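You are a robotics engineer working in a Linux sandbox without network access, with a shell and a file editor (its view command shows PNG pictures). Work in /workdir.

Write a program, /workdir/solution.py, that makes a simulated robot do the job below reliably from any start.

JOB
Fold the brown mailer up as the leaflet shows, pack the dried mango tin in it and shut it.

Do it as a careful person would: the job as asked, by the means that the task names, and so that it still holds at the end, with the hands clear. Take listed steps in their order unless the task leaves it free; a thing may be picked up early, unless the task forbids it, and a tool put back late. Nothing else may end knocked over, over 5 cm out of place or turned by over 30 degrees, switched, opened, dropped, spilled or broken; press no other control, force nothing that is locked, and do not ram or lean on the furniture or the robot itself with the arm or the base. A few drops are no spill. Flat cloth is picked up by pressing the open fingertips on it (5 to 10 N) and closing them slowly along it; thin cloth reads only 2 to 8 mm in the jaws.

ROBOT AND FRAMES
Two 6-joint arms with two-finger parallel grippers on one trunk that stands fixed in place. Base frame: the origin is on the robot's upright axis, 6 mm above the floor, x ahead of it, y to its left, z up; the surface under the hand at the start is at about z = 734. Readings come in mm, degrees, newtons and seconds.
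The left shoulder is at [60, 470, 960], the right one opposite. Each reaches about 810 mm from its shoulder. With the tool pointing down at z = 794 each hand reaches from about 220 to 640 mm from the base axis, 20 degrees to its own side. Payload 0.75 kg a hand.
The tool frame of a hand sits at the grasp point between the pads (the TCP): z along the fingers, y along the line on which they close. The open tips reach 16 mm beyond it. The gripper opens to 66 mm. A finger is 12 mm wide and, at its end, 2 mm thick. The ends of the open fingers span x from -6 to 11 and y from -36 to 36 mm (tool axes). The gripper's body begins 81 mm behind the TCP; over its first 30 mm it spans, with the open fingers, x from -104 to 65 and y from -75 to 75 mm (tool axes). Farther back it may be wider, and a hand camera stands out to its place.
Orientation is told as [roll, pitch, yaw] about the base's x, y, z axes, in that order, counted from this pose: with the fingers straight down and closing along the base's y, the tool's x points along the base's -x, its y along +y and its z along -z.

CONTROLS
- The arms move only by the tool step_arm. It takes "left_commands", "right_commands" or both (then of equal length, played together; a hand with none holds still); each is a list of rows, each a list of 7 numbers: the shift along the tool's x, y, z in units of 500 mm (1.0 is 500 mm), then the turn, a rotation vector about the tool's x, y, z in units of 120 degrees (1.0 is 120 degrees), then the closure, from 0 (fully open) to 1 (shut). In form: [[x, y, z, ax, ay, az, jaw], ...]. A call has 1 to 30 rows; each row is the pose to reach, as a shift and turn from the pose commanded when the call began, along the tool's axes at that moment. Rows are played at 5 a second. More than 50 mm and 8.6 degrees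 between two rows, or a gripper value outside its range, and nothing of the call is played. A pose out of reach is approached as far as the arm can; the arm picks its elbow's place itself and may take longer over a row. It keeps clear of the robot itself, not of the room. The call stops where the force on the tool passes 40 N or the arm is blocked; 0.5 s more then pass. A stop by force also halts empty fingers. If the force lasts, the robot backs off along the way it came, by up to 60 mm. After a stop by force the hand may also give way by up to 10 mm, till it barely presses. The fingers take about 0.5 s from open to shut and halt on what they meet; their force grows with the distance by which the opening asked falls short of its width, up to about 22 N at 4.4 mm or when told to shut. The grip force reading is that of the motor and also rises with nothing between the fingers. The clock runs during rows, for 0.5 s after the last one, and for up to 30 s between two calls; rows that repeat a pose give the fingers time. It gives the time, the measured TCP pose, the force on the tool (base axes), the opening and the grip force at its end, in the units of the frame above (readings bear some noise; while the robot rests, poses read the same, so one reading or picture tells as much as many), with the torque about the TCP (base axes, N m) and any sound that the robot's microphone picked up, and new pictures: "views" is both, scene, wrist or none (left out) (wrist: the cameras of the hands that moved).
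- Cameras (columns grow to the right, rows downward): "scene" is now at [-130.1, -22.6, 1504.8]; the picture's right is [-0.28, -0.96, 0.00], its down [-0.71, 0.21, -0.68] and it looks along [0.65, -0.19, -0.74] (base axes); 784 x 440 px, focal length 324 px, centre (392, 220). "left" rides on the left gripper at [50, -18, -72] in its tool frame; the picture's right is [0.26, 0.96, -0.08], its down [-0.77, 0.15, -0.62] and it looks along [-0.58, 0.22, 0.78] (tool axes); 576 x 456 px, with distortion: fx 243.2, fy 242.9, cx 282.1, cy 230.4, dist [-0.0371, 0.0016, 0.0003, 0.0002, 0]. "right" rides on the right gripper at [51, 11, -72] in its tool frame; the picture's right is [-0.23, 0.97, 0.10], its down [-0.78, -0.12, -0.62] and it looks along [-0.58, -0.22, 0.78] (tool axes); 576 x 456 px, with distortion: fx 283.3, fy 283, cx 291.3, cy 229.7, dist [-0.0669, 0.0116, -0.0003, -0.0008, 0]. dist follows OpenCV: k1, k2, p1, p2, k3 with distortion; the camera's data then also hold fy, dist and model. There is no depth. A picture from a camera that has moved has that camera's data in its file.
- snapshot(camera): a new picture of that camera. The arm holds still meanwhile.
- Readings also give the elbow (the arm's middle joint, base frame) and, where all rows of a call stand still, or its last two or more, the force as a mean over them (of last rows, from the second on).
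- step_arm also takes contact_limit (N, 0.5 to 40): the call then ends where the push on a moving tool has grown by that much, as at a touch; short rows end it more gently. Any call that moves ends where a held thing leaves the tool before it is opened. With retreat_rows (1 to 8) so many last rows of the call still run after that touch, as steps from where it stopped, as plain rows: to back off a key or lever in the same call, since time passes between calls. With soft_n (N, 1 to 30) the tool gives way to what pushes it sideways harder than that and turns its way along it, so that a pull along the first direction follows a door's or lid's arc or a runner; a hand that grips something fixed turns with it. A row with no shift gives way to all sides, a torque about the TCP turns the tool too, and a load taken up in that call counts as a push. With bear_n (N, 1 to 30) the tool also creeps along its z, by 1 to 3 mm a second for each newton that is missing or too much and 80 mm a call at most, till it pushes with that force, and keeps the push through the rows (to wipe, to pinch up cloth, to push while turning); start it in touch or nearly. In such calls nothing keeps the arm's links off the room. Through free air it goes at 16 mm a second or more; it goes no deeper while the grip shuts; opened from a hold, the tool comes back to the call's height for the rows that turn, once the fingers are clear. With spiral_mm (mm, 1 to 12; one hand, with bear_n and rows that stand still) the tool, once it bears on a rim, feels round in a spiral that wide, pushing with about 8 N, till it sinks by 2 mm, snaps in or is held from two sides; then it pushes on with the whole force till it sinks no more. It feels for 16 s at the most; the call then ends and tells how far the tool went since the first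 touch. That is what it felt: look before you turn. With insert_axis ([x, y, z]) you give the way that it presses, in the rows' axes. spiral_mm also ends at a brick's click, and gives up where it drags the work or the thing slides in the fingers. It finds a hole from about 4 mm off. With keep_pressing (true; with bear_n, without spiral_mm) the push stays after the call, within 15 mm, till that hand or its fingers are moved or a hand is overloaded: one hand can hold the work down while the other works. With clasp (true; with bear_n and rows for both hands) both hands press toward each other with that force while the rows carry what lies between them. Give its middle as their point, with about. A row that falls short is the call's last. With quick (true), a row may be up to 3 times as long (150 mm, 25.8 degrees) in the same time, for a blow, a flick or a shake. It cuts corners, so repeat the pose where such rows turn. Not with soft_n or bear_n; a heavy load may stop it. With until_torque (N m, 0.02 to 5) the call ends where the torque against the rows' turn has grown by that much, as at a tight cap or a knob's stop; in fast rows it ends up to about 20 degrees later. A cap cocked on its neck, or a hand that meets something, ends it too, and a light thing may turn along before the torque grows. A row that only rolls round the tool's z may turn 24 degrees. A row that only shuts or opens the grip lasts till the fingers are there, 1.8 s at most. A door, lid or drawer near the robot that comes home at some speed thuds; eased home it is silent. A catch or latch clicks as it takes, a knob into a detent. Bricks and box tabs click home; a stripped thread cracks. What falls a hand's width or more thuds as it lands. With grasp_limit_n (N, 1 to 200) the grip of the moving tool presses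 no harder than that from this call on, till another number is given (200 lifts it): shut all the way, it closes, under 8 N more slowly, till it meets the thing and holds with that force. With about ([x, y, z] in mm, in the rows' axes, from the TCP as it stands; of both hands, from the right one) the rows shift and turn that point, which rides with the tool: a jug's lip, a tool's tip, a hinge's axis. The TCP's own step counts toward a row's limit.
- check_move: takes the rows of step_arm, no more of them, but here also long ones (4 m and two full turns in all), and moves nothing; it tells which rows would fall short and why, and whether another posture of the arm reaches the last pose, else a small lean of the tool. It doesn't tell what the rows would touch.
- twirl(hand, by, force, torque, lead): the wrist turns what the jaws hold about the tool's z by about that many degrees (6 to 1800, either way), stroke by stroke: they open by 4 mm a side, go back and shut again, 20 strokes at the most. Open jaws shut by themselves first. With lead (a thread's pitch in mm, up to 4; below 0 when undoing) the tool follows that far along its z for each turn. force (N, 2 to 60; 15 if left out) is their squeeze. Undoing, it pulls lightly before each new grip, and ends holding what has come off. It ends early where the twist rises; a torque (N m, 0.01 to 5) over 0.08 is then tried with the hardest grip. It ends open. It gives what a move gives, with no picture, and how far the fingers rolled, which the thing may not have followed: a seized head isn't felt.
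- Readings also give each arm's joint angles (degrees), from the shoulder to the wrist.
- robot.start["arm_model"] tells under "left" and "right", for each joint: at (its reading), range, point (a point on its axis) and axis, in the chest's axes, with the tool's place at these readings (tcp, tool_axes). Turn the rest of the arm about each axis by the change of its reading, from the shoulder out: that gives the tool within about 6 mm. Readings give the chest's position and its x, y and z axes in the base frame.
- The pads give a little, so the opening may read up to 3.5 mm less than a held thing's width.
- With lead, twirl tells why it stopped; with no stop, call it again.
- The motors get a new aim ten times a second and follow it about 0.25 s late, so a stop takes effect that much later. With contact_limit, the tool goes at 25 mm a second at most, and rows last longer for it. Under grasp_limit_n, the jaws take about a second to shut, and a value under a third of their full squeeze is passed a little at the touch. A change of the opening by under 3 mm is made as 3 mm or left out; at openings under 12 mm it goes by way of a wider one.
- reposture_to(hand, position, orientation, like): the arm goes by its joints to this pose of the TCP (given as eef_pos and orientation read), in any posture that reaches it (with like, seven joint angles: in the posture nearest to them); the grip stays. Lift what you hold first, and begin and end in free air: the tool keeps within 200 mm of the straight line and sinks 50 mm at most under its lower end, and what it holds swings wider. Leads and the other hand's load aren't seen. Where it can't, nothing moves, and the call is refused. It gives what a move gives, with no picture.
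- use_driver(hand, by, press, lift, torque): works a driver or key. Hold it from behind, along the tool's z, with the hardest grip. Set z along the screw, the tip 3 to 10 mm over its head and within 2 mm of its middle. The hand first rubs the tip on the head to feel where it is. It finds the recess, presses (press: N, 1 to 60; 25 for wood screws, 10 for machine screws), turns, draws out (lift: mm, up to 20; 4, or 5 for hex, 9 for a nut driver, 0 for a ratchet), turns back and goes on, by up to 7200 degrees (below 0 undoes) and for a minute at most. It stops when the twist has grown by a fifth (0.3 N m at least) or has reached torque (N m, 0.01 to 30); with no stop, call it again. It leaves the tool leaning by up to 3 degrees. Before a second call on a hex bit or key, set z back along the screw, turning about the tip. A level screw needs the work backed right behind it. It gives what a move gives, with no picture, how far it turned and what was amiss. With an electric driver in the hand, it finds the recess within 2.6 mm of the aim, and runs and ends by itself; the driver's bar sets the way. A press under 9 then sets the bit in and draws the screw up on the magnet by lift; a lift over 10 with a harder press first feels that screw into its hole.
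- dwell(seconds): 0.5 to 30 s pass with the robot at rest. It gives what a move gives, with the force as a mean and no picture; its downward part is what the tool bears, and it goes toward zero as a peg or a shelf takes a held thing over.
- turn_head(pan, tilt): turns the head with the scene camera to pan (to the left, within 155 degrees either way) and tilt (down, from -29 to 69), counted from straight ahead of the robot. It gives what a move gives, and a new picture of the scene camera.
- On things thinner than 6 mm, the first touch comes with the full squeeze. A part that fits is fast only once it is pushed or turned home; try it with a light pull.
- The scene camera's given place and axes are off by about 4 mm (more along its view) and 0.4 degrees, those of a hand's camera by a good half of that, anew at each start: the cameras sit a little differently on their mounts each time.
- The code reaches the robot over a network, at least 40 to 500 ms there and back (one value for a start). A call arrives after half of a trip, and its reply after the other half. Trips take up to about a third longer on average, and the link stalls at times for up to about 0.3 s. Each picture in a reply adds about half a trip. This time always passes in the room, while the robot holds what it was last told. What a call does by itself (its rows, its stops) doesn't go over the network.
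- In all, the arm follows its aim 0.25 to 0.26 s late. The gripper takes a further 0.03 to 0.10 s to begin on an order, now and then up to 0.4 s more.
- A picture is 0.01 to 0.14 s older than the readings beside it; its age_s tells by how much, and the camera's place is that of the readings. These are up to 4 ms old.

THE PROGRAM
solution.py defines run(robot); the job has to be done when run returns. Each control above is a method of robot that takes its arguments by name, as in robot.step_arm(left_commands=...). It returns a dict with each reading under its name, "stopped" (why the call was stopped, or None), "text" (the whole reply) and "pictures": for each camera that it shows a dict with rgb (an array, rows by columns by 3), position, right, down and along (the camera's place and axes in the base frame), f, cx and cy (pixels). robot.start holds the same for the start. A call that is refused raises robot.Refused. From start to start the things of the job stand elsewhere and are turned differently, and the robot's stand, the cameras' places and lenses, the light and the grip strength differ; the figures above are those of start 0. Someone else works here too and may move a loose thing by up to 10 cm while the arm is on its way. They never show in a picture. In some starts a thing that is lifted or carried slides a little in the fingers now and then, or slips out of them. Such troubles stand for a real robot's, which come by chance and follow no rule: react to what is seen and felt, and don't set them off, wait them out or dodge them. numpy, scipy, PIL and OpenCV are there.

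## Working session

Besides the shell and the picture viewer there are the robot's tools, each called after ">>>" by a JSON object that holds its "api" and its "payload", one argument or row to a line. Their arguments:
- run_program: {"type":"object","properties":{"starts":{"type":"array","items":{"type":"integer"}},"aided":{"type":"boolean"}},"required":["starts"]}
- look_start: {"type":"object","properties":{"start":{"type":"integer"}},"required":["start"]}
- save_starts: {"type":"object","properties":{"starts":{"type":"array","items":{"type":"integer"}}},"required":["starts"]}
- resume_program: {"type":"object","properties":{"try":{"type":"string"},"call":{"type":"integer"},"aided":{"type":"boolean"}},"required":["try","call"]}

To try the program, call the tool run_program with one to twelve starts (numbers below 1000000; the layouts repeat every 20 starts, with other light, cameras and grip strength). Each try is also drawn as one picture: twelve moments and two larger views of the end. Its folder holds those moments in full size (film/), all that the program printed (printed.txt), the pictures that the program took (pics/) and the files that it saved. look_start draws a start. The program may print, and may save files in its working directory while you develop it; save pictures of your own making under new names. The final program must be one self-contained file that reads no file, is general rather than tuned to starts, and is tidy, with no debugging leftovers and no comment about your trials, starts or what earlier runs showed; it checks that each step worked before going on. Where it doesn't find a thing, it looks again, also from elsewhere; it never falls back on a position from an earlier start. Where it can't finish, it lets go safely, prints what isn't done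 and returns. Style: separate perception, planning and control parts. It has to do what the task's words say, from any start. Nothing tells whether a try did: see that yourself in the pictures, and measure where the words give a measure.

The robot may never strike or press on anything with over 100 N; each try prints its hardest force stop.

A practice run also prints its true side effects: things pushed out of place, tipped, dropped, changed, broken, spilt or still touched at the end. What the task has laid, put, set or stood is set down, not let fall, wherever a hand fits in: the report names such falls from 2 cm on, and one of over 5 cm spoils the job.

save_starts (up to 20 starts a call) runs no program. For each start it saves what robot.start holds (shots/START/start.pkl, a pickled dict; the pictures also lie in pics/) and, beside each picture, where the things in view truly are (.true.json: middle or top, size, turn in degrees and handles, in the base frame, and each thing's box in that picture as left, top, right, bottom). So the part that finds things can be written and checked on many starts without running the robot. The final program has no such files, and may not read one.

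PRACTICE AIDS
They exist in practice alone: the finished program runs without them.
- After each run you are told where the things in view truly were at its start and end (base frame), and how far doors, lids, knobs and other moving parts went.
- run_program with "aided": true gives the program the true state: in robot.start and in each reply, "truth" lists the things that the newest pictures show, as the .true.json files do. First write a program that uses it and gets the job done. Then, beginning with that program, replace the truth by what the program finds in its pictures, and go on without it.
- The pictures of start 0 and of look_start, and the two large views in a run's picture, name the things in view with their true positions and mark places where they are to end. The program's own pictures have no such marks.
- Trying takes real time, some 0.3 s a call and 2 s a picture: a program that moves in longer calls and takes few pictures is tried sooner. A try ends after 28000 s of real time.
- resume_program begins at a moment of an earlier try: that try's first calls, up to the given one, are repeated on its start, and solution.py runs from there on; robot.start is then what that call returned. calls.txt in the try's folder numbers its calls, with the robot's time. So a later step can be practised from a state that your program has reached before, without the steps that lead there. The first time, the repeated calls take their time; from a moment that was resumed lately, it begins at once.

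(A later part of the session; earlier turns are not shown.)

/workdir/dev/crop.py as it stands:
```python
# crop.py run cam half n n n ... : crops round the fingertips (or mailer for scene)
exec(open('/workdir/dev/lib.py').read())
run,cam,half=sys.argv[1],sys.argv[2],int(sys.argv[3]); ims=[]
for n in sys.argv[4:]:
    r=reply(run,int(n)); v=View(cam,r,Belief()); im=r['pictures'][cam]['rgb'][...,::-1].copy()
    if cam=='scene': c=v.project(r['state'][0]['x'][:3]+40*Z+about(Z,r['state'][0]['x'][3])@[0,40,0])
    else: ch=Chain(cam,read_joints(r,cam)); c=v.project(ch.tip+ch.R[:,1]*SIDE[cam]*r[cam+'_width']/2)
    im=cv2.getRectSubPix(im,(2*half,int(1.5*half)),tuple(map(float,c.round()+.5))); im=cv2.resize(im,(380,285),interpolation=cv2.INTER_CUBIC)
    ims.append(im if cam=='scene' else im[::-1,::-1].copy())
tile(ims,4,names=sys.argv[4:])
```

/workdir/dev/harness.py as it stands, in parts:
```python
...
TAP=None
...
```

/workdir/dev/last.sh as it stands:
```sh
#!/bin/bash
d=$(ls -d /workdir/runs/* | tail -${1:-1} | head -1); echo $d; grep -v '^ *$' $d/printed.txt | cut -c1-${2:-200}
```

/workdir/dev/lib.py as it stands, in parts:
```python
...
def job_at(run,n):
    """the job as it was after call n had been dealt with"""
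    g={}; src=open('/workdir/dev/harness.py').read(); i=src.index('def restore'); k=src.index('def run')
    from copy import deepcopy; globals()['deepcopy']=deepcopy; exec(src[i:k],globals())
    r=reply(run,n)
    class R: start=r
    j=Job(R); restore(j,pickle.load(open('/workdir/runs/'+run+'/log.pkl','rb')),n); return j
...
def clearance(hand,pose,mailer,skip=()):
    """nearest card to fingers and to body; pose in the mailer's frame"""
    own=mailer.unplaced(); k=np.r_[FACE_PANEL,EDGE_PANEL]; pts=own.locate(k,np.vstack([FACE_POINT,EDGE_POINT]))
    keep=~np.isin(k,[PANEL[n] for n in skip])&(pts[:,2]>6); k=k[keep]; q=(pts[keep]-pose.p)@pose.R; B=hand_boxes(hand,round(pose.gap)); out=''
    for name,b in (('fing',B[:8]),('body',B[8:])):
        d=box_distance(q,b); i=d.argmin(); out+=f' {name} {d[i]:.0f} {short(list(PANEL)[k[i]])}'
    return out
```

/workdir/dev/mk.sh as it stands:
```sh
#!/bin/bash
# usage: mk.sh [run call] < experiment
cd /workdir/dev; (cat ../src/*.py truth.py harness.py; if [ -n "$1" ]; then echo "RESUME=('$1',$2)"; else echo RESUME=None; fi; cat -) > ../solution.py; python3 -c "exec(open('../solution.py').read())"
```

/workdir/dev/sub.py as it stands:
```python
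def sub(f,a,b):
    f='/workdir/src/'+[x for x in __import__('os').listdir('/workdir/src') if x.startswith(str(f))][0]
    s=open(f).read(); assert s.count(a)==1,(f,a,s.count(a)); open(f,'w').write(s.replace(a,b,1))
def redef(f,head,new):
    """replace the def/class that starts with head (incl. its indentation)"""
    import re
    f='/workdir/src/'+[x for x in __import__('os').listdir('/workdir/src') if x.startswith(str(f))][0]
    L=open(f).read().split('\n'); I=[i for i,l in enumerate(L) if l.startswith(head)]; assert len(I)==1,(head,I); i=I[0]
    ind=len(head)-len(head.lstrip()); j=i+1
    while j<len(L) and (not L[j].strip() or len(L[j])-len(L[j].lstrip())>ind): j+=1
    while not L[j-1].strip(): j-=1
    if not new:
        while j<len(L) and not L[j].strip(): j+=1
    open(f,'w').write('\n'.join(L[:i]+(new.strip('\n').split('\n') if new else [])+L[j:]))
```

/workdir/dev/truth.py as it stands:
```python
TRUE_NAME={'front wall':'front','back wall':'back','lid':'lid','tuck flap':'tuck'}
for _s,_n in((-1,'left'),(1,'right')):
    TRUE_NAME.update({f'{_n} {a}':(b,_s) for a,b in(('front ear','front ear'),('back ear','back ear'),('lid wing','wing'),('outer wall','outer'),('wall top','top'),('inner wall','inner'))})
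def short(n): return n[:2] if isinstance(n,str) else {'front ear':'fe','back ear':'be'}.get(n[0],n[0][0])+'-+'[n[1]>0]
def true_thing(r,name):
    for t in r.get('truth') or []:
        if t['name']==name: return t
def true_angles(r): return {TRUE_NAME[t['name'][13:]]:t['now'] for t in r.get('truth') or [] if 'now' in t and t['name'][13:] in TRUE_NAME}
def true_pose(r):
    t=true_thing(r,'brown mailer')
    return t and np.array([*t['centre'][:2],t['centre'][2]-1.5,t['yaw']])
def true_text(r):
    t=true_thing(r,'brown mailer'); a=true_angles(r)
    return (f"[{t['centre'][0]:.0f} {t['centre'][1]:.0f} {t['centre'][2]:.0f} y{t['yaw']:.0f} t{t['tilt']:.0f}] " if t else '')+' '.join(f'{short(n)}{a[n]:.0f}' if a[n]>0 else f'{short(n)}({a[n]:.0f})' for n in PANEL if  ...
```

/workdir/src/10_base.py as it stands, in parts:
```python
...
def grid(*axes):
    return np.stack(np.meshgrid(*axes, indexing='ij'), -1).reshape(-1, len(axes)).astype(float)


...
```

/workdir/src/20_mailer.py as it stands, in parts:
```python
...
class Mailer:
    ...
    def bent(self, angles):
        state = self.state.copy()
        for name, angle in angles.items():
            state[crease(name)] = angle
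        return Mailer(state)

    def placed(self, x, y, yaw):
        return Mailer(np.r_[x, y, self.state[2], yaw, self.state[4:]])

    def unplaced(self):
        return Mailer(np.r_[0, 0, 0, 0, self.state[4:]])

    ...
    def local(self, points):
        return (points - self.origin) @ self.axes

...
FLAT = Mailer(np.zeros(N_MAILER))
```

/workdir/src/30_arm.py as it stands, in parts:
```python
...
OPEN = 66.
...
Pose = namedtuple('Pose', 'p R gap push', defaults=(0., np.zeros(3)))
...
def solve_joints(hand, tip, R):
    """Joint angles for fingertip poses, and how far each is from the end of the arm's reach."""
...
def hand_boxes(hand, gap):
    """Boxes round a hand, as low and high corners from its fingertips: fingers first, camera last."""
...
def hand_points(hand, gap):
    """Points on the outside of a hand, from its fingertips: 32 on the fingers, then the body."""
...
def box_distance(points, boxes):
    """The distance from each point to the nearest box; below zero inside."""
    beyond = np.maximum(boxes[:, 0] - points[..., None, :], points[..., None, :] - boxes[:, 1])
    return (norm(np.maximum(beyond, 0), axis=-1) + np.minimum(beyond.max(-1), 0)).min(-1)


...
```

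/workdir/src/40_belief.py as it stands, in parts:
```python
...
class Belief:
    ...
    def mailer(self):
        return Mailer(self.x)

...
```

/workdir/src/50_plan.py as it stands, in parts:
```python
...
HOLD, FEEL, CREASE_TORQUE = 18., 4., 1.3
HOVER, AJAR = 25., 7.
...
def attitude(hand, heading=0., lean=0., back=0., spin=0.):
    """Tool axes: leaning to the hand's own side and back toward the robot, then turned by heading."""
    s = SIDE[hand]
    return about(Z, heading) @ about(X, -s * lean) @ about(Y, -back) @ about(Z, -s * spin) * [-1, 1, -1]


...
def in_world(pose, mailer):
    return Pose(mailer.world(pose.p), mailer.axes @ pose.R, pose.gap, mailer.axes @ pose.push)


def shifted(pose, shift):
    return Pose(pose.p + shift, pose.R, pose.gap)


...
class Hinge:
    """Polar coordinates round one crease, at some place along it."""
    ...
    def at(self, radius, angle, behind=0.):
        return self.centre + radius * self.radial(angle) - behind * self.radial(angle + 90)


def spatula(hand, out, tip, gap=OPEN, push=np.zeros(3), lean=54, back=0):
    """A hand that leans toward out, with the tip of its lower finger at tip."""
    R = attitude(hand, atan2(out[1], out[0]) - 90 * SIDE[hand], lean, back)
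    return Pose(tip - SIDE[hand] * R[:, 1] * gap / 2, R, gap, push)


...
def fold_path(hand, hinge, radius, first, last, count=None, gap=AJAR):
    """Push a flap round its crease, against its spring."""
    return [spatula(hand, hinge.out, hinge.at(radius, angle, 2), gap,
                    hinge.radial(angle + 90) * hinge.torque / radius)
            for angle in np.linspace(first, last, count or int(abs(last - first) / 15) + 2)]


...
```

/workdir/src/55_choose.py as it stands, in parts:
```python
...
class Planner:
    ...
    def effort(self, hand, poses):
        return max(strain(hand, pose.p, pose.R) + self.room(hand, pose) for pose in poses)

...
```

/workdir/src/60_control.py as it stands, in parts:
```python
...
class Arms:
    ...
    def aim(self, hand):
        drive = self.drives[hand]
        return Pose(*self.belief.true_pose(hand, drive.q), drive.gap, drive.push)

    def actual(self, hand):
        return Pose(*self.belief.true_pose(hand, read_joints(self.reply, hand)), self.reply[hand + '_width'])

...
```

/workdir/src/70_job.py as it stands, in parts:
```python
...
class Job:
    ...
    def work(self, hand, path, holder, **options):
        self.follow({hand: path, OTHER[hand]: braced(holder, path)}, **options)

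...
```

>>> {"api": "resume_program", "payload": {
  "try": "057_start0",
  "call": 191,
  "aided": true
}}

```text
start 0: the program ran to its end; ended at 517 s after 14 calls; force stops 0; side effects: mailer left front ear is still touched; mailer left back ear is still touched; mailer left dust is still touched; picture: runs/061_start0/film.png
truly, at the start (base frame, mm): brown mailer middle [366.0, 130.0, 735.0], turned 48.0 degrees; dried mango tin middle [428.0, -286.0, 751.0], turned -156.0 degrees; brown mailer inside top [363.0, 133.0, 737.0], turned 48.0 degrees; brown mailer right outer wall middle [444.0, 217.0, 735.0], turned to -0.0 degrees (shut 90.0, open 0.0); brown mailer right wall top middle [464.0, 240.0, 735.0], turned to 0.0 degrees (shut 90.0, open 0.0); brown mailer right back ear middle [380.0, 268.0, 735.0], turned to 0.0 degrees (shut 90.0, open 0.0); brown mailer right inner wall middle [484.0, 261.0, 735.0], turned to 0.0 degrees (shut 90.0, open 0.0); brown mailer right front ear middle [501.0, 159.0, 735.0], turned to -0.0 degrees (shut 90.0, open 0.0); brown mailer back wall middle [304.0, 185.0, 735.0], turned to -0.0 degrees (shut 90.0, open 0.0); brown mailer front wall middle [427.0, 75.0, 735.0], turned to 0.0 degrees (shut 90.0, open 0.0); brown mailer right lid wing middle [308.0, 314.0, 735.0], turned to 0.0 degrees (shut 90.0, open 0.0); brown mailer lid middle [243.0, 240.0, 735.0], turned to -0.0 degrees (shut 90.0, open 0.0); brown mailer left front ear middle [351.0, -8.0, 735.0], turned to -0.0 degrees (shut 90.0, open 0.0); brown mailer left outer wall middle [287.0, 42.0, 735.0], turned to -0.0 degrees (shut 90.0, open 0.0); brown mailer left back ear middle [230.0, 101.0, 735.0], turned to 0.0 degrees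 (shut 90.0, open 0.0); brown mailer left inner wall middle [247.0, -2.0, 735.0], turned to 0.0 degrees (shut 90.0, open 0.0)
truly, at the end (base frame, mm): brown mailer middle [378.0, 9.0, 735.0], turned -87.0 degrees; dried mango tin middle [504.0, -368.0, 751.0], turned -156.0 degrees; brown mailer inside top [382.0, 9.0, 737.0], turned -87.0 degrees; brown mailer right wall top middle [382.0, -79.0, 790.0], turned to 70.0 degrees (shut 90.0, open 0.0); brown mailer left front ear middle [342.0, 98.0, 760.0], turned to 81.3 degrees (shut 90.0, open 0.0); brown mailer left back ear middle [405.0, 100.0, 760.0], turned to 84.3 degrees (shut 90.0, open 0.0); brown mailer right inner wall middle [382.0, -74.0, 765.0], turned to 106.8 degrees (shut 90.0, open 0.0); brown mailer right outer wall middle [382.0, -82.0, 762.0], turned to 89.7 degrees (shut 90.0, open 0.0); brown mailer left outer wall middle [373.0, 126.0, 736.0], turned to 1.0 degrees (shut 90.0, open 0.0); brown mailer right front ear middle [351.0, -80.0, 760.0], turned to 89.5 degrees (shut 90.0, open 0.0); brown mailer right back ear middle [414.0, -77.0, 760.0], turned to 89.5 degrees (shut 90.0, open 0.0); brown mailer left wall top middle [371.0, 156.0, 736.0], turned to 0.9 degrees (shut 90.0, open 0.0); brown mailer right lid wing middle [454.0, -87.0, 842.0], turned to 0.1 degrees (shut 90.0, open 0.0); brown mailer left lid wing middle [445.0, 111.0, 842.0], turned to -2.3 degrees (shut 90.0, open 0.0); brown mailer left inner wall middle [370.0, 185.0, 737.0], turned to 0.1 degrees (shut 90.0, open 0.0); brown mailer front wall middle [322.0, 6.0, 761.0], turned to 91.8 degrees (shut 90.0, open 0.0)
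truly, parts that move: brown mailer right outer wall turns from 90 (shut) to 0 (open) degrees: -0 at the start, -0 to 90 on the way, 89.7 at the end; brown mailer right wall top turns from 90 (shut) to 0 (open) degrees: 0 at the start, 0 to 71 on the way, 70 at the end; brown mailer right back ear turns from 90 (shut) to 0 (open) degrees: 0 at the start, 0 to 89.6 on the way, 89.5 at the end; brown mailer right inner wall turns from 90 (shut) to 0 (open) degrees: 0 at the start, 0 to 109.7 on the way, 106.8 at the end; brown mailer right front ear turns from 90 (shut) to 0 (open) degrees: -0 at the start, -0 to 89.6 on the way, 89.5 at the end; brown mailer back wall turns from 90 (shut) to 0 (open) degrees: -0 at the start, -0 to 90.3 on the way, 90.3 at the end; brown mailer front wall turns from 90 (shut) to 0 (open) degrees: 0 at the start, 0 to 91.8 on the way, 91.8 at the end; brown mailer right lid wing turns from 90 (shut) to 0 (open) degrees: 0 at the start, 0 to 0.1 on the way, 0.1 at the end
```

```bash
cd /workdir && dev/last.sh 1 220 | sed 's/l(.*) r(/r(/'
```

```text
/workdir/runs/061_start0
#192 490s r(103,-12,21)e(2,0,-1)w29 F(6,-4,1) | [378 10 735 y-87 t0] fr92 fe-83 be-86 fe+90 be+90 o+90 t+70 i+107
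[89.7, 69.9, 107.2] 0.1
#193 492s r(93,-14,23)e(0,-2,0)w11 F(-4,3,0) | [378 9 736 y-87 t0] fr92 fe-82 be-85 fe+90 be+90 o+90 t+70 i+108
[89.8, 70.3, 107.6] 2.5
#194 494s r(92,-15,14)e(0,-3,-4)w9 F(-1,-1,10) | [378 9 735 y-87 t0] fr92 ba90 fe-82 be-85 fe+90 be+90 o+90 t+70 i+110
[90.0, 70.4, 109.7] 7.9
#195 496s r(92,-16,8)e(0,-4,-7)w9 F(-2,1,11) | [378 9 735 y-87 t0] fr92 ba90 fe-82 be-85 fe+90 be+90 o+90 t+71 i+109
[90.0, 70.7, 109.4] 7.7
#196 498s r(92,-16,5)e(-1,-4,-5)w9 F(-3,1,17) | [378 9 735 y-87 t0] fr92 ba90 fe-82 be-85 fe+90 be+90 o+90 t+71 i+109
[89.9, 71.0, 109.1] 8.1
#197 499s r(92,-16,5)e(0,-4,-3)w9 F(-1,-1,22) | [378 9 735 y-87 t0] fr92 ba90 fe-82 be-85 fe+90 be+90 o+90 t+71 i+109
[89.9, 71.0, 109.1] 8.2
#198 502s r(101,-11,10)e(-1,1,0)w30 F(-1,0,-3) | [378 9 735 y-87 t0] fr92 ba90 fe-82 be-85 w-(-2) fe+90 be+90 o+90 t+70 i+108
[89.8, 69.7, 107.8] 0.1
#199 505s r(102,-13,70)e(0,-1,0)w30 F(-6,4,-3) | [378 9 737 y-87 t1] fr92 fe-83 be-86 fe+90 be+90 o+90 t+70 i+108
[89.7, 69.8, 107.6] 0.1
#200 507s r(87,-13,64)e(1,-1,-2)w0 F(4,-3,2) | [378 9 737 y-87 t1] fr92 fe-83 be-86 fe+90 be+90 o+90 t+70 i+108
[89.7, 69.8, 107.5] 17.7
#201 509s r(87,-13,59)e(1,-1,2)w0 F(4,-3,21) | [378 9 735 y-87 t0] fr92 fe-82 be-84 fe+90 be+90 o+90 t+70 i+107
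[89.7, 70.4, 106.8] 17.2
#202 511s r(88,-13,58)e(2,-1,1)w0 F(4,-2,30) | [378 9 735 y-87 t0] fr92 fe-81 be-84 fe+90 be+90 o+90 t+71 i+106
[89.7, 70.7, 106.5] 17.3
#203 512s r(88,-13,58)e(2,-1,1)w0 F(3,-2,30) | [378 9 735 y-87 t0] fr92 fe-81 be-84 fe+90 be+90 o+90 t+71 i+106
[89.6, 70.7, 106.4] 17.1
#204 514s r(88,-13,58)e(2,-1,1)w0 F(4,-2,31) | [378 9 735 y-87 t0] fr92 fe-81 be-84 fe+90 be+90 o+90 t+71 i+106
[89.6, 70.7, 106.3] 17.7
#205 516s r(86,-11,71)e(0,1,1)w0 F(-5,4,-4) | [378 9 735 y-87 t0] fr92 fe-81 be-84 w-(-2) fe+90 be+90 o+90 t+70 i+107
[89.7, 70.0, 106.8] 17.2
```

```bash
cd /workdir && cat > /tmp/s.py <<'E'
exec(open('/workdir/dev/lib.py').read())
j=job_at('060_start0',218); m=j.mailer; own=m.unplaced()
def dense(hand,gap): return np.vstack([grid(*(np.linspace(a,b,int((b-a)/10)+2) for a,b in zip(*box))) for box in hand_boxes(hand,gap)[8:]]+[hand_points(hand,gap)[:32]])
res=[]
hand,side='right',1; o='left'
pin=[]
for v0,back,lean in product((-30,-15,0,15,30),(0,8,15,25,35),(3,)):
    P=spatula(hand,side*X,np.array([92*side,v0,10]),9,lean=lean,back=back)
    e=j.plan.effort(hand,[in_world(P,m)]); c=clearance(hand,P,m,[(n,side) for n in('outer','top','inner','front ear','back ear')]).split()
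    if e<60 and float(c[1])>3 and float(c[4])>6: pin.append(((v0,back,lean),P,dense(hand,9)@P.R.T+P.p)); print(v0,back,round(e),c)
for v,lean,back,spin in product((-35,-15,0,15,35),(45,54,60,66),(-30,-15,0,15,30,45),(-90,-60,-30,0,30,60,90)):
    Q=Pose(np.array([86*side,v,58.]),attitude(o,-m.yaw,lean,back,spin),0)
    e=j.plan.effort(o,[in_world(Q,m)])
    if e>60: continue
    c=clearance(o,Q,m,[(n,side) for n in('outer','top','inner','front ear','back ear')]).split()
    if float(c[1])<2 or float(c[4])<6: continue
    for k,P,pts in pin:
        d=box_distance((pts-Q.p)@Q.R,hand_boxes(o,0)).min(); res.append((round(min(d,float(c[4])+5)),k,(v,lean,back,spin),round(e),c))
res.sort(key=lambda r:-r[0])
for r in res[:25]: print(r)
E
python3 /tmp/s.py; python3 dev/crop.py 059_start0 scene 110 202 204
```

```text
-15 15 0 ['fing', '6', 'fr', 'body', '13', 'tu']
0 25 0 ['fing', '9', 'fr', 'body', '15', 'fr']
15 25 0 ['fing', '23', 'fr', 'body', '9', 'fr']
(-11, (-15, 15, 3), (-15, 66, 15, 30), 3, ['fing', '15', 'fr', 'body', '10', 'fr'])
(-11, (15, 25, 3), (0, 54, 15, 60), 2, ['fing', '23', 'fr', 'body', '6', 'fr'])
(-12, (-15, 15, 3), (-35, 45, 0, -90), 0, ['fing', '11', 'fr', 'body', '10', 'fr'])
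(-12, (15, 25, 3), (-35, 45, 0, 60), 0, ['fing', '13', 'fr', 'body', '17', 'tu'])
(-12, (-15, 15, 3), (-35, 45, 30, 30), 17, ['fing', '5', 'fr', 'body', '10', 'fr'])
(-12, (0, 25, 3), (-35, 45, 30, 30), 17, ['fing', '5', 'fr', 'body', '10', 'fr'])
(-12, (15, 25, 3), (-35, 45, 30, 30), 17, ['fing', '5', 'fr', 'body', '10', 'fr'])
(-12, (-15, 15, 3), (-35, 45, 30, 60), 12, ['fing', '3', 'fr', 'body', '32', 'fr'])
(-12, (0, 25, 3), (-35, 45, 30, 60), 12, ['fing', '3', 'fr', 'body', '32', 'fr'])
(-12, (15, 25, 3), (-35, 45, 30, 60), 12, ['fing', '3', 'fr', 'body', '32', 'fr'])
(-12, (-15, 15, 3), (-35, 54, 0, -60), 0, ['fing', '13', 'fr', 'body', '11', 'li'])
(-12, (0, 25, 3), (-35, 54, 0, -60), 0, ['fing', '13', 'fr', 'body', '11', 'li'])
(-12, (15, 25, 3), (-35, 54, 0, -60), 0, ['fing', '13', 'fr', 'body', '11', 'li'])
(-12, (-15, 15, 3), (-35, 54, 15, 30), 2, ['fing', '5', 'fr', 'body', '15', 'fr'])
(-12, (0, 25, 3), (-35, 54, 15, 30), 2, ['fing', '5', 'fr', 'body', '15', 'fr'])
(-12, (15, 25, 3), (-35, 54, 15, 30), 2, ['fing', '5', 'fr', 'body', '15', 'fr'])
(-12, (-15, 15, 3), (-35, 54, 15, 60), 2, ['fing', '6', 'fr', 'body', '16', 'fr'])
(-12, (0, 25, 3), (-35, 54, 15, 60), 2, ['fing', '6', 'fr', 'body', '16', 'fr'])
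(-12, (15, 25, 3), (-35, 54, 15, 60), 2, ['fing', '6', 'fr', 'body', '16', 'fr'])
(-12, (-15, 15, 3), (-35, 60, 15, 30), 4, ['fing', '2', 'fr', 'body', '9', 'fr'])
(-12, (0, 25, 3), (-35, 60, 15, 30), 4, ['fing', '2', 'fr', 'body', '9', 'fr'])
(-12, (15, 25, 3), (-35, 60, 15, 30), 4, ['fing', '2', 'fr', 'body', '9', 'fr'])
(-12, (-15, 15, 3), (-35, 60, 15, 60), 5, ['fing', '5', 'fr', 'body', '13', 'fr'])
(-12, (0, 25, 3), (-35, 60, 15, 60), 5, ['fing', '5', 'fr', 'body', '13', 'fr'])
(-12, (15, 25, 3), (-35, 60, 15, 60), 5, ['fing', '5', 'fr', 'body', '13', 'fr'])
```

View /tmp/m.png

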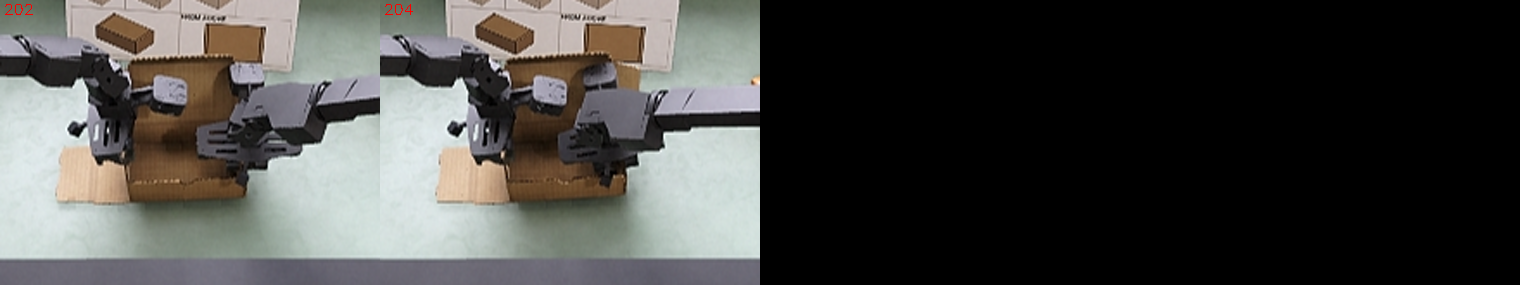

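```bash
cd /workdir && cat > /tmp/s.py <<'E'
exec(open('/workdir/dev/lib.py').read())
j=job_at('060_start0',218); m=j.mailer.bent({(n,-1):90 for n in('outer','top','inner')}|{'front':90,'back':90,'lid':-10}); own=m.unplaced()
def dense(hand,gap): return np.vstack([grid(*(np.linspace(a,b,int((b-a)/10)+2) for a,b in zip(*box))) for box in hand_boxes(hand,gap)[8:]]+[hand_points(hand,gap)[:32]])
res=[]
for hand,side,o in (('right',1,'left'),('left',-1,'right')):
  res=[]
  P=spatula(hand,side*X,np.array([92*side,5,20]),36,lean=54); pts=dense(hand,36)@P.R.T+P.p
  print(j.plan.effort(hand,[in_world(P,m)]),clearance(hand,P,m,[(n,side) for n in('outer','top','inner','front ear','back ear')]))
  for v,lean,back,spin in product((-30,-20,-10,0,10),(20,27,34,41,48),(-10,0,8,16),(-90,-60,-40,-20,0,20,40,60,90)):
    Q=Pose(np.array([80*side,v,10.]),attitude(o,-m.yaw,lean,back,spin),0)
    e=j.plan.effort(o,[in_world(Q,m)])
    if e>60: continue
    c=clearance(o,Q,m,[(n,side) for n in('outer','top','inner','front ear','back ear')]).split()
    c2=clearance(o,shifted(Q,-15*side*X),m).split()
    d=box_distance((pts-Q.p)@Q.R,hand_boxes(o,0)).min(); res.append((round(min(d,float(c[4]),float(c[1]),float(c2[4]))),round(d),(v,lean,back,spin),round(e),' '.join(c+c2[3:])))
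  res.sort(key=lambda r:-r[0])
  for r in res[:10]: print(r)
E
python3 /tmp/s.py
```

```text
0.0  fing 26 w+ body 27 w+
(3, 3, (-20, 27, 8, -90), 0, 'fing 5 fr body 6 fr body 3 i-')
(2, 2, (-30, 27, 0, -90), 0, 'fing 3 fr body 11 fr body 4 i-')
(1, 1, (-10, 34, 16, 20), 25, 'fing 1 fr body 1 li body 3 li')
(0, 0, (-30, 20, 0, -90), 0, 'fing 3 fr body 14 li body 14 li')
(0, 5, (-30, 20, 0, -60), 0, 'fing -0 fr body 11 li body 11 li')
(0, 0, (-10, 27, 16, 20), 0, 'fing 0 fr body 5 li body 5 li')
(-1, 7, (-30, 27, 0, -60), 0, 'fing -1 fr body 9 li body 8 li')
(-1, 1, (-20, 20, 8, -60), 0, 'fing -1 fr body 17 li body 18 li')
(-1, -1, (-20, 27, 0, -60), 0, 'fing 4 fr body 0 li body 1 li')
(-1, 0, (-10, 27, 16, -60), 0, 'fing -1 fr body 11 fr body 7 fr')
0.0  fing 26 w- body 27 w-
(1, 1, (-30, 27, -10, -90), 0, 'fing 8 fr body 2 li body 2 li')
(1, 1, (-20, 27, 0, -60), 0, 'fing 3 fr body 9 li body 7 i+')
(0, 3, (-30, 27, -10, -60), 0, 'fing 5 fr body 1 tu body -0 li')
(0, 0, (-30, 34, -10, 90), 0, 'fing 8 fr body 1 li body 1 li')
(-1, 0, (-30, 20, 0, -90), 0, 'fing -1 fr body 13 fr body 13 fr')
(-1, 5, (-30, 20, 0, -60), 0, 'fing -1 fr body 18 li body 17 li')
(-1, 2, (-30, 20, 0, 40), 0, 'fing -1 fr body 1 tu body 2 tu')
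(-1, 2, (-30, 41, -10, 90), 0, 'fing 8 fr body -0 li body -1 li')
(-1, -1, (-20, 20, 8, 20), 0, 'fing -1 fr body -0 li body 1 li')
(-1, 1, (-20, 27, 8, 20), 0, 'fing -1 fr body 0 li body -1 li')
```

```bash
cd /workdir && dev/mk.sh 057_start0 191 <<'E'
def main(j):
    self=j; hand='right'; side=1
    holder=(lambda P:P._replace(p=j.mailer.local(P.p),R=j.mailer.axes.T@P.R,push=-HOLD*Z))(j.arms.aim('left'))
    hinge, out = Hinge(FLAT, ('outer', side), -12), side * X
    P=lambda u,z,gap,lean,push,down: spatula(hand, out, np.array([u*side,-12,z]), gap, push * out - down * Z, lean, 15)
    def go(*A,pause=2,**k):
      for a in A:
        self.work(hand,[P(*a)],holder,stride=8,twist=3,pause=pause,**k); t=true_angles(TAP.last); A=j.arms.actual(hand)
        print(TAP.n,TAP.last['time'],a,[t.get((n,1)) for n in ('outer','top','inner')],TAP.last['right_grasp_force'],A.gap,j.mailer.local(A.p))
    go((102,12,30,0,0,0))
    go((88,12,0,0,0,0),grasp_limit_n=5)
    go(*[(88,12,0,0,0,0)]*3,pause=15)
    go((102,12,30,0,0,0))
    go((88,12,0,0,0,0),grasp_limit_n=200)
    go(*[(88,12,0,0,0,0)]*2,pause=15)
    go(*[(88,12,0,0,0,20)]*2,pause=15)
    go(*[(88,12,0,-8,0,10)]*2,pause=15)
    go(*[(88,12,0,-16,0,10)]*2,pause=15)
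    go((88,12,0,0,0,0),(102,12,30,0,0,0))
E
```

```text
(no output)
```

>>> {"api": "resume_program", "payload": {
  "try": "057_start0",
  "call": 191,
  "aided": true
}}

```text
start 0: the program ran to its end; ended at 545 s after 17 calls; force stops 0; side effects: mailer left front ear is still touched; mailer left back ear is still touched; mailer left dust is still touched; picture: runs/062_start0/film.png
truly, at the start (base frame, mm): brown mailer middle [366.0, 130.0, 735.0], turned 48.0 degrees; dried mango tin middle [428.0, -286.0, 751.0], turned -156.0 degrees; brown mailer inside top [363.0, 133.0, 737.0], turned 48.0 degrees; brown mailer right outer wall middle [444.0, 217.0, 735.0], turned to -0.0 degrees (shut 90.0, open 0.0); brown mailer right wall top middle [464.0, 240.0, 735.0], turned to 0.0 degrees (shut 90.0, open 0.0); brown mailer right back ear middle [380.0, 268.0, 735.0], turned to 0.0 degrees (shut 90.0, open 0.0); brown mailer right inner wall middle [484.0, 261.0, 735.0], turned to 0.0 degrees (shut 90.0, open 0.0); brown mailer right front ear middle [501.0, 159.0, 735.0], turned to -0.0 degrees (shut 90.0, open 0.0); brown mailer back wall middle [304.0, 185.0, 735.0], turned to -0.0 degrees (shut 90.0, open 0.0); brown mailer front wall middle [427.0, 75.0, 735.0], turned to 0.0 degrees (shut 90.0, open 0.0); brown mailer right lid wing middle [308.0, 314.0, 735.0], turned to 0.0 degrees (shut 90.0, open 0.0); brown mailer lid middle [243.0, 240.0, 735.0], turned to -0.0 degrees (shut 90.0, open 0.0); brown mailer left front ear middle [351.0, -8.0, 735.0], turned to -0.0 degrees (shut 90.0, open 0.0); brown mailer left outer wall middle [287.0, 42.0, 735.0], turned to -0.0 degrees (shut 90.0, open 0.0); brown mailer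 left back ear middle [230.0, 101.0, 735.0], turned to 0.0 degrees (shut 90.0, open 0.0); brown mailer left inner wall middle [247.0, -2.0, 735.0], turned to 0.0 degrees (shut 90.0, open 0.0)
truly, at the end (base frame, mm): brown mailer middle [379.0, 9.0, 737.0], turned -87.0 degrees; dried mango tin middle [504.0, -368.0, 751.0], turned -156.0 degrees; brown mailer inside top [383.0, 9.0, 738.0], turned -87.0 degrees; brown mailer right outer wall middle [383.0, -82.0, 765.0], turned to 89.7 degrees (shut 90.0, open 0.0); brown mailer right inner wall middle [383.0, -74.0, 767.0], turned to 102.7 degrees (shut 90.0, open 0.0); brown mailer right front ear middle [352.0, -80.0, 763.0], turned to 89.5 degrees (shut 90.0, open 0.0); brown mailer right wall top middle [383.0, -78.0, 792.0], turned to 76.4 degrees (shut 90.0, open 0.0); brown mailer right back ear middle [415.0, -76.0, 763.0], turned to 89.5 degrees (shut 90.0, open 0.0); brown mailer left front ear middle [342.0, 98.0, 760.0], turned to 82.5 degrees (shut 90.0, open 0.0); brown mailer left back ear middle [405.0, 100.0, 760.0], turned to 86.0 degrees (shut 90.0, open 0.0); brown mailer left outer wall middle [372.0, 126.0, 735.0], turned to 1.0 degrees (shut 90.0, open 0.0); brown mailer left wall top middle [371.0, 156.0, 735.0], turned to 0.8 degrees (shut 90.0, open 0.0); brown mailer left lid wing middle [445.0, 113.0, 842.0], turned to -2.1 degrees (shut 90.0, open 0.0); brown mailer front wall middle [323.0, 6.0, 763.0], turned to 91.5 degrees (shut 90.0, open 0.0); brown mailer left inner wall middle [369.0, 185.0, 736.0], turned to 0.1 degrees (shut 90.0, open 0.0); brown mailer back wall middle [435.0, 12.0, 763.0], turned to 90.3 degrees (shut 90.0, open 0.0)
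truly, parts that move: brown mailer right outer wall turns from 90 (shut) to 0 (open) degrees: -0 at the start, -0 to 90.5 on the way, 89.7 at the end; brown mailer right wall top turns from 90 (shut) to 0 (open) degrees: 0 at the start, 0 to 76.8 on the way, 76.4 at the end; brown mailer right back ear turns from 90 (shut) to 0 (open) degrees: 0 at the start, 0 to 90 on the way, 89.5 at the end; brown mailer right inner wall turns from 90 (shut) to 0 (open) degrees: 0 at the start, 0 to 109.7 on the way, 102.7 at the end; brown mailer right front ear turns from 90 (shut) to 0 (open) degrees: -0 at the start, -0 to 90 on the way, 89.5 at the end; brown mailer back wall turns from 90 (shut) to 0 (open) degrees: -0 at the start, -0 to 90.3 on the way, 90.3 at the end; brown mailer front wall turns from 90 (shut) to 0 (open) degrees: 0 at the start, 0 to 91.7 on the way, 91.5 at the end; brown mailer right lid wing turns from 90 (shut) to 0 (open) degrees: 0 at the start, 0 to 0 on the way, 0 at the end
```

```bash
cd /workdir && dev/last.sh 1 220 | sed 's/l(.*) r(/r(/'
```

```text
/workdir/runs/062_start0
192 490.1 (102, 12, 30, 0, 0, 0) [89.7, 69.9, 107.2] 0.1 29.4 [ 88.4 -11.3  11.1]
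193 491.7 (88, 12, 0, 0, 0, 0) [89.7, 70.2, 106.9] 1.0 12.7 [ 87.1 -13.5  12. ]
194 495.8 (88, 12, 0, 0, 0, 0) [90.0, 70.3, 109.7] 8.0 8.7 [ 87.6 -12.9  12.8]
195 499.8 (88, 12, 0, 0, 0, 0) [90.0, 70.3, 109.7] 8.2 8.7 [ 87.6 -12.9  12.8]
196 503.8 (88, 12, 0, 0, 0, 0) [90.0, 70.3, 109.7] 7.9 8.7 [ 87.6 -12.9  12.8]
197 505.4 (102, 12, 30, 0, 0, 0) [89.8, 70.2, 108.6] 0.1 29.8 [ 87.  -12.3  12.8]
198 507.0 (88, 12, 0, 0, 0, 0) [90.0, 70.4, 109.7] 21.8 8.4 [ 87.8 -12.9  12.2]
199 511.0 (88, 12, 0, 0, 0, 0) [90.0, 70.4, 109.7] 22.3 8.4 [ 88.1 -12.3  12.3]
200 515.0 (88, 12, 0, 0, 0, 0) [90.0, 70.4, 109.7] 21.9 8.4 [ 88.2 -12.1  12.4]
201 520.1 (88, 12, 0, 0, 0, 20) [89.9, 71.4, 108.8] 21.9 8.4 [ 87.9 -11.7  11.4]
202 524.1 (88, 12, 0, 0, 0, 20) [89.9, 73.0, 107.2] 22.1 8.4 [ 88.2 -11.9  10.5]
203 528.5 (88, 12, 0, -8, 0, 10) [90.5, 75.2, 105.0] 22.4 9.6 [ 89.  -12.    9.8]
204 532.5 (88, 12, 0, -8, 0, 10) [90.5, 75.4, 104.9] 21.7 9.6 [ 89.  -12.    9.8]
205 537.0 (88, 12, 0, -16, 0, 10) [90.5, 76.7, 103.6] 22.2 15.2 [ 91.2 -11.8   8.9]
206 541.0 (88, 12, 0, -16, 0, 10) [90.5, 76.8, 103.5] 22.1 15.2 [ 90.6 -12.5   8.9]
207 543.4 (88, 12, 0, 0, 0, 0) [89.9, 76.0, 104.3] 21.9 8.4 [ 88.2 -12.   11. ]
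208 545.0 (102, 12, 30, 0, 0, 0) [89.7, 76.3, 102.7] 0.0 30.4 [ 87.3 -12.4  11.9]
```

```bash
cd /workdir && cat > /tmp/e.py <<'E'
exec(open('/workdir/dev/sub.py').read())
redef(50,'def side_paths','''
def loosen_path(hand, side):
    """Reach under a side that is held off the table, and bend it so that it stays off."""
    hinge, out = Hinge(FLAT, ('outer', side), -30), side * X
    path = [spatula(hand, out, hinge.at(radius, 0) + 3 * Z) for radius in (132, 96)]
    return path + fold_path(hand, hinge, 94, 14, 55, gap=OPEN) + [spatula(hand, out, hinge.at(135, 32))]


def side_paths(hand, side):
    """Stand a side up; roll it over with one finger while the other backs it; squeeze it low down and push it home."""
    hinge, out = Hinge(FLAT, ('outer', side), -12), side * X

    def astride(*rows):
        return [spatula(hand, out, hinge.at(height, 90, 1.5 if gap else -3), gap, -push * out - down * Z, lean, back)
                for height, gap, lean, back, push, down in rows]

    stand = [spatula(hand, out, hinge.at(radius, 0) + 5 * Z, AJAR) for radius in (135, 100)]
    stand += [fold_path(hand, hinge, radius, angle, angle)[0] for radius, angle in ((90, 20), (82, 45), (78, 68), (70, 88))]
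    roll = astride((36, 55, 54, 5, 3, 0), (29, 51, 32, 15, 4, 2), (24, 45, 18, 15, 4, 2), (16, 42, 8, 15, 3, 3))
    squeeze = astride((10, 40, 3, 15, 2, 2), (10, 20, 2, 15, 0, 1), (10, 0, 0, 15, 0, 1))
    return stand, roll, squeeze, astride((10, 0, 0, 15, 0, 20), (9, 0, -9, 15, 0, 20))


def seat_path(hand, side):
    """Let go of a rolled side wall and press on the inner edge of its top."""
    return [spatula(hand, side * X, np.array([u * side, v, z]), gap, -down * Z, lean, back)
            for u, v, z, gap, down, lean, back in (
                (88, -12, 11, 0, 8, 0, 15), (103, -12, 12, 32, 0, 2, 15), (103, -12, 68, 32, 0, 6, 15),
                (80, 0, 68, 0, 0, 45, 10), (80, 0, 56, 0, 8, 45, 10), (80, 0, 55, 0, 24, 45, 10))]
''')
E
python3 /tmp/e.py; cat > /tmp/s.py <<'E'
exec(open('/workdir/dev/lib.py').read())
j=job_at('060_start0',218); m=j.mailer.bent({'front':90,'back':90,'lid':-12}); own=m.unplaced()
def dense(hand,gap): return np.vstack([grid(*(np.linspace(a,b,int((b-a)/12)+2) for a,b in zip(*box))) for box in hand_boxes(hand,gap)[8:]]+[hand_points(hand,gap)[:32]])
hand,side,o='left',-1,'right'
res=[]; st,ro,sq,si=side_paths(hand,side)
for P in ro+sq+si+seat_path(hand,side): print(round(j.plan.effort(hand,[in_world(P,m)])),clearance(hand,P,m,[(n,side) for n in('outer','top','inner','front ear','back ear')]))
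pts=np.vstack([dense(hand,P.gap)@P.R.T+P.p for P in ro[-1:]+sq+si])
for u,v,lean,back,spin in product((60,45,30,15),(-25,-12,0),(0,10,20,30,40),(0,15),(-90,-60,-30,0,30,60,90)):
    Q=Pose(np.array([u,v,4.]),attitude(o,-m.yaw,lean,back,spin),0)
    e=j.plan.effort(o,[in_world(Q,m)])
    if e>60: continue
    c=clearance(o,Q,m).split()
    d=box_distance((pts-Q.p)@Q.R,hand_boxes(o,0)).min(); res.append((round(min(d,float(c[4]),float(c[1])+4)),round(d),(u,v,lean,back,spin),round(e),' '.join(c)))
res.sort(key=lambda r:-r[0])
for r in res[:12]: print(r)
E
python3 /tmp/s.py
```

```text
0  fing 35 fr body 29 w-
147  fing 27 fr body 20 w-
0  fing 21 fr body 12 w-
0  fing 11 fr body 3 tu
0  fing 6 fr body 3 tu
0  fing 6 fr body 4 tu
0  fing 5 fr body 5 tu
0  fing 5 fr body 5 tu
0  fing 4 fr body 6 tu
0  fing 5 fr body 5 tu
0  fing 6 fr body 5 tu
0  fing 39 fr body 7 tu
0  fing 45 w- body 36 w-
0  fing 41 fr body 29 w-
0  fing 41 fr body 28 w-
(1, 2, (30, -25, 20, 0, 60), 0, 'fing -3 fr body 12 w+')
(1, 1, (30, -12, 20, 0, 60), 0, 'fing 1 i+ body 1 li')
(1, 1, (30, 0, 20, 15, 60), 0, 'fing 1 i+ body 1 o+')
(-1, 9, (60, -25, 10, 0, 60), 0, 'fing -5 t+ body 14 w+')
(-1, 10, (60, -12, 10, 0, 60), 0, 'fing -5 o+ body 4 w+')
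(-1, -1, (45, -25, 10, 0, 60), 0, 'fing -3 t+ body 13 li')
(-1, -1, (45, -12, 10, 0, -90), 0, 'fing -0 t+ body 2 li')
(-1, -1, (30, -12, 20, 0, -90), 0, 'fing 3 t+ body 2 li')
(-1, 5, (15, -25, 30, 0, 60), 0, 'fing -3 fr body -1 o+')
(-1, -1, (15, -12, 30, 0, -90), 0, 'fing 4 t+ body 1 li')
(-2, 6, (60, -25, 10, 0, -90), 0, 'fing -6 t+ body 15 li')
(-2, -1, (60, -25, 10, 0, -60), 0, 'fing -6 i+ body 13 li')
```

```bash
cd /workdir && cat > /tmp/s.py <<'E'
exec(open('/workdir/dev/lib.py').read())
j=job_at('060_start0',218); m0=j.mailer.bent({'front':90,'back':90,'lid':-12})
hand,side,o='left',-1,'right'
st,ro,sq,si=side_paths(hand,side)
for x in (290,330,370,410):
  m=m0.placed(x,0,-90)
  for back in (0,8,15):
    print(x,back,[ '%d:%d,%d,%d'%(lean,*solve_joints(hand,*in_world(spatula(hand,side*X,np.array([-92,-12,z]),45,lean=lean,back=back),m)[:2])[0][[1,3,4]]) for lean,z in((54,37),(43,33),(32,30),(25,27),(18,25),(8,17),(0,11))])
E
python3 /tmp/s.py
```

```text
290 0 ['54:28,117,40', '43:26,100,27', '32:25,64,21', '25:27,39,23', '18:28,20,28', '8:33,6,39', '0:38,0,48']
290 8 ['54:27,137,38', '43:24,127,22', '32:24,80,10', '25:25,27,12', '18:27,5,20', '8:31,-6,33', '0:36,-10,43']
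290 15 ['54:27,156,39', '43:24,156,21', '32:23,154,4', '25:24,-19,6', '18:26,-20,16', '8:31,-21,30', '0:35,-21,40']
330 0 ['54:31,108,40', '43:28,89,29', '32:28,57,25', '25:30,36,27', '18:31,20,32', '8:36,6,42', '0:41,0,51']
330 8 ['54:29,127,37', '43:27,112,22', '32:26,66,14', '25:28,29,16', '18:29,8,23', '8:34,-4,35', '0:38,-9,45']
330 15 ['54:28,145,37', '43:26,141,20', '32:25,100,5', '25:27,3,8', '18:28,-12,17', '8:33,-18,31', '0:37,-20,41']
370 0 ['54:34,99,41', '43:32,80,32', '32:32,51,29', '25:33,34,31', '18:35,20,37', '8:40,6,46', '0:44,0,55']
370 8 ['54:32,117,37', '43:29,99,24', '32:29,57,18', '25:31,28,20', '18:33,10,27', '8:37,-2,38', '0:42,-8,48']
370 15 ['54:31,135,35', '43:28,125,19', '32:28,71,8', '25:29,14,11', '18:31,-5,20', '8:36,-15,32', '0:40,-18,43']
410 0 ['54:37,91,43', '43:35,72,35', '32:36,46,33', '25:37,31,36', '18:39,19,41', '8:44,6,51', '0:49,0,60']
410 8 ['54:35,107,37', '43:33,87,26', '32:33,50,22', '25:34,27,25', '18:36,11,31', '8:41,-1,42', '0:45,-8,51']
410 15 ['54:33,125,34', '43:31,109,20', '32:31,57,12', '25:33,18,15', '18:34,0,23', '8:39,-12,35', '0:43,-17,45']
```

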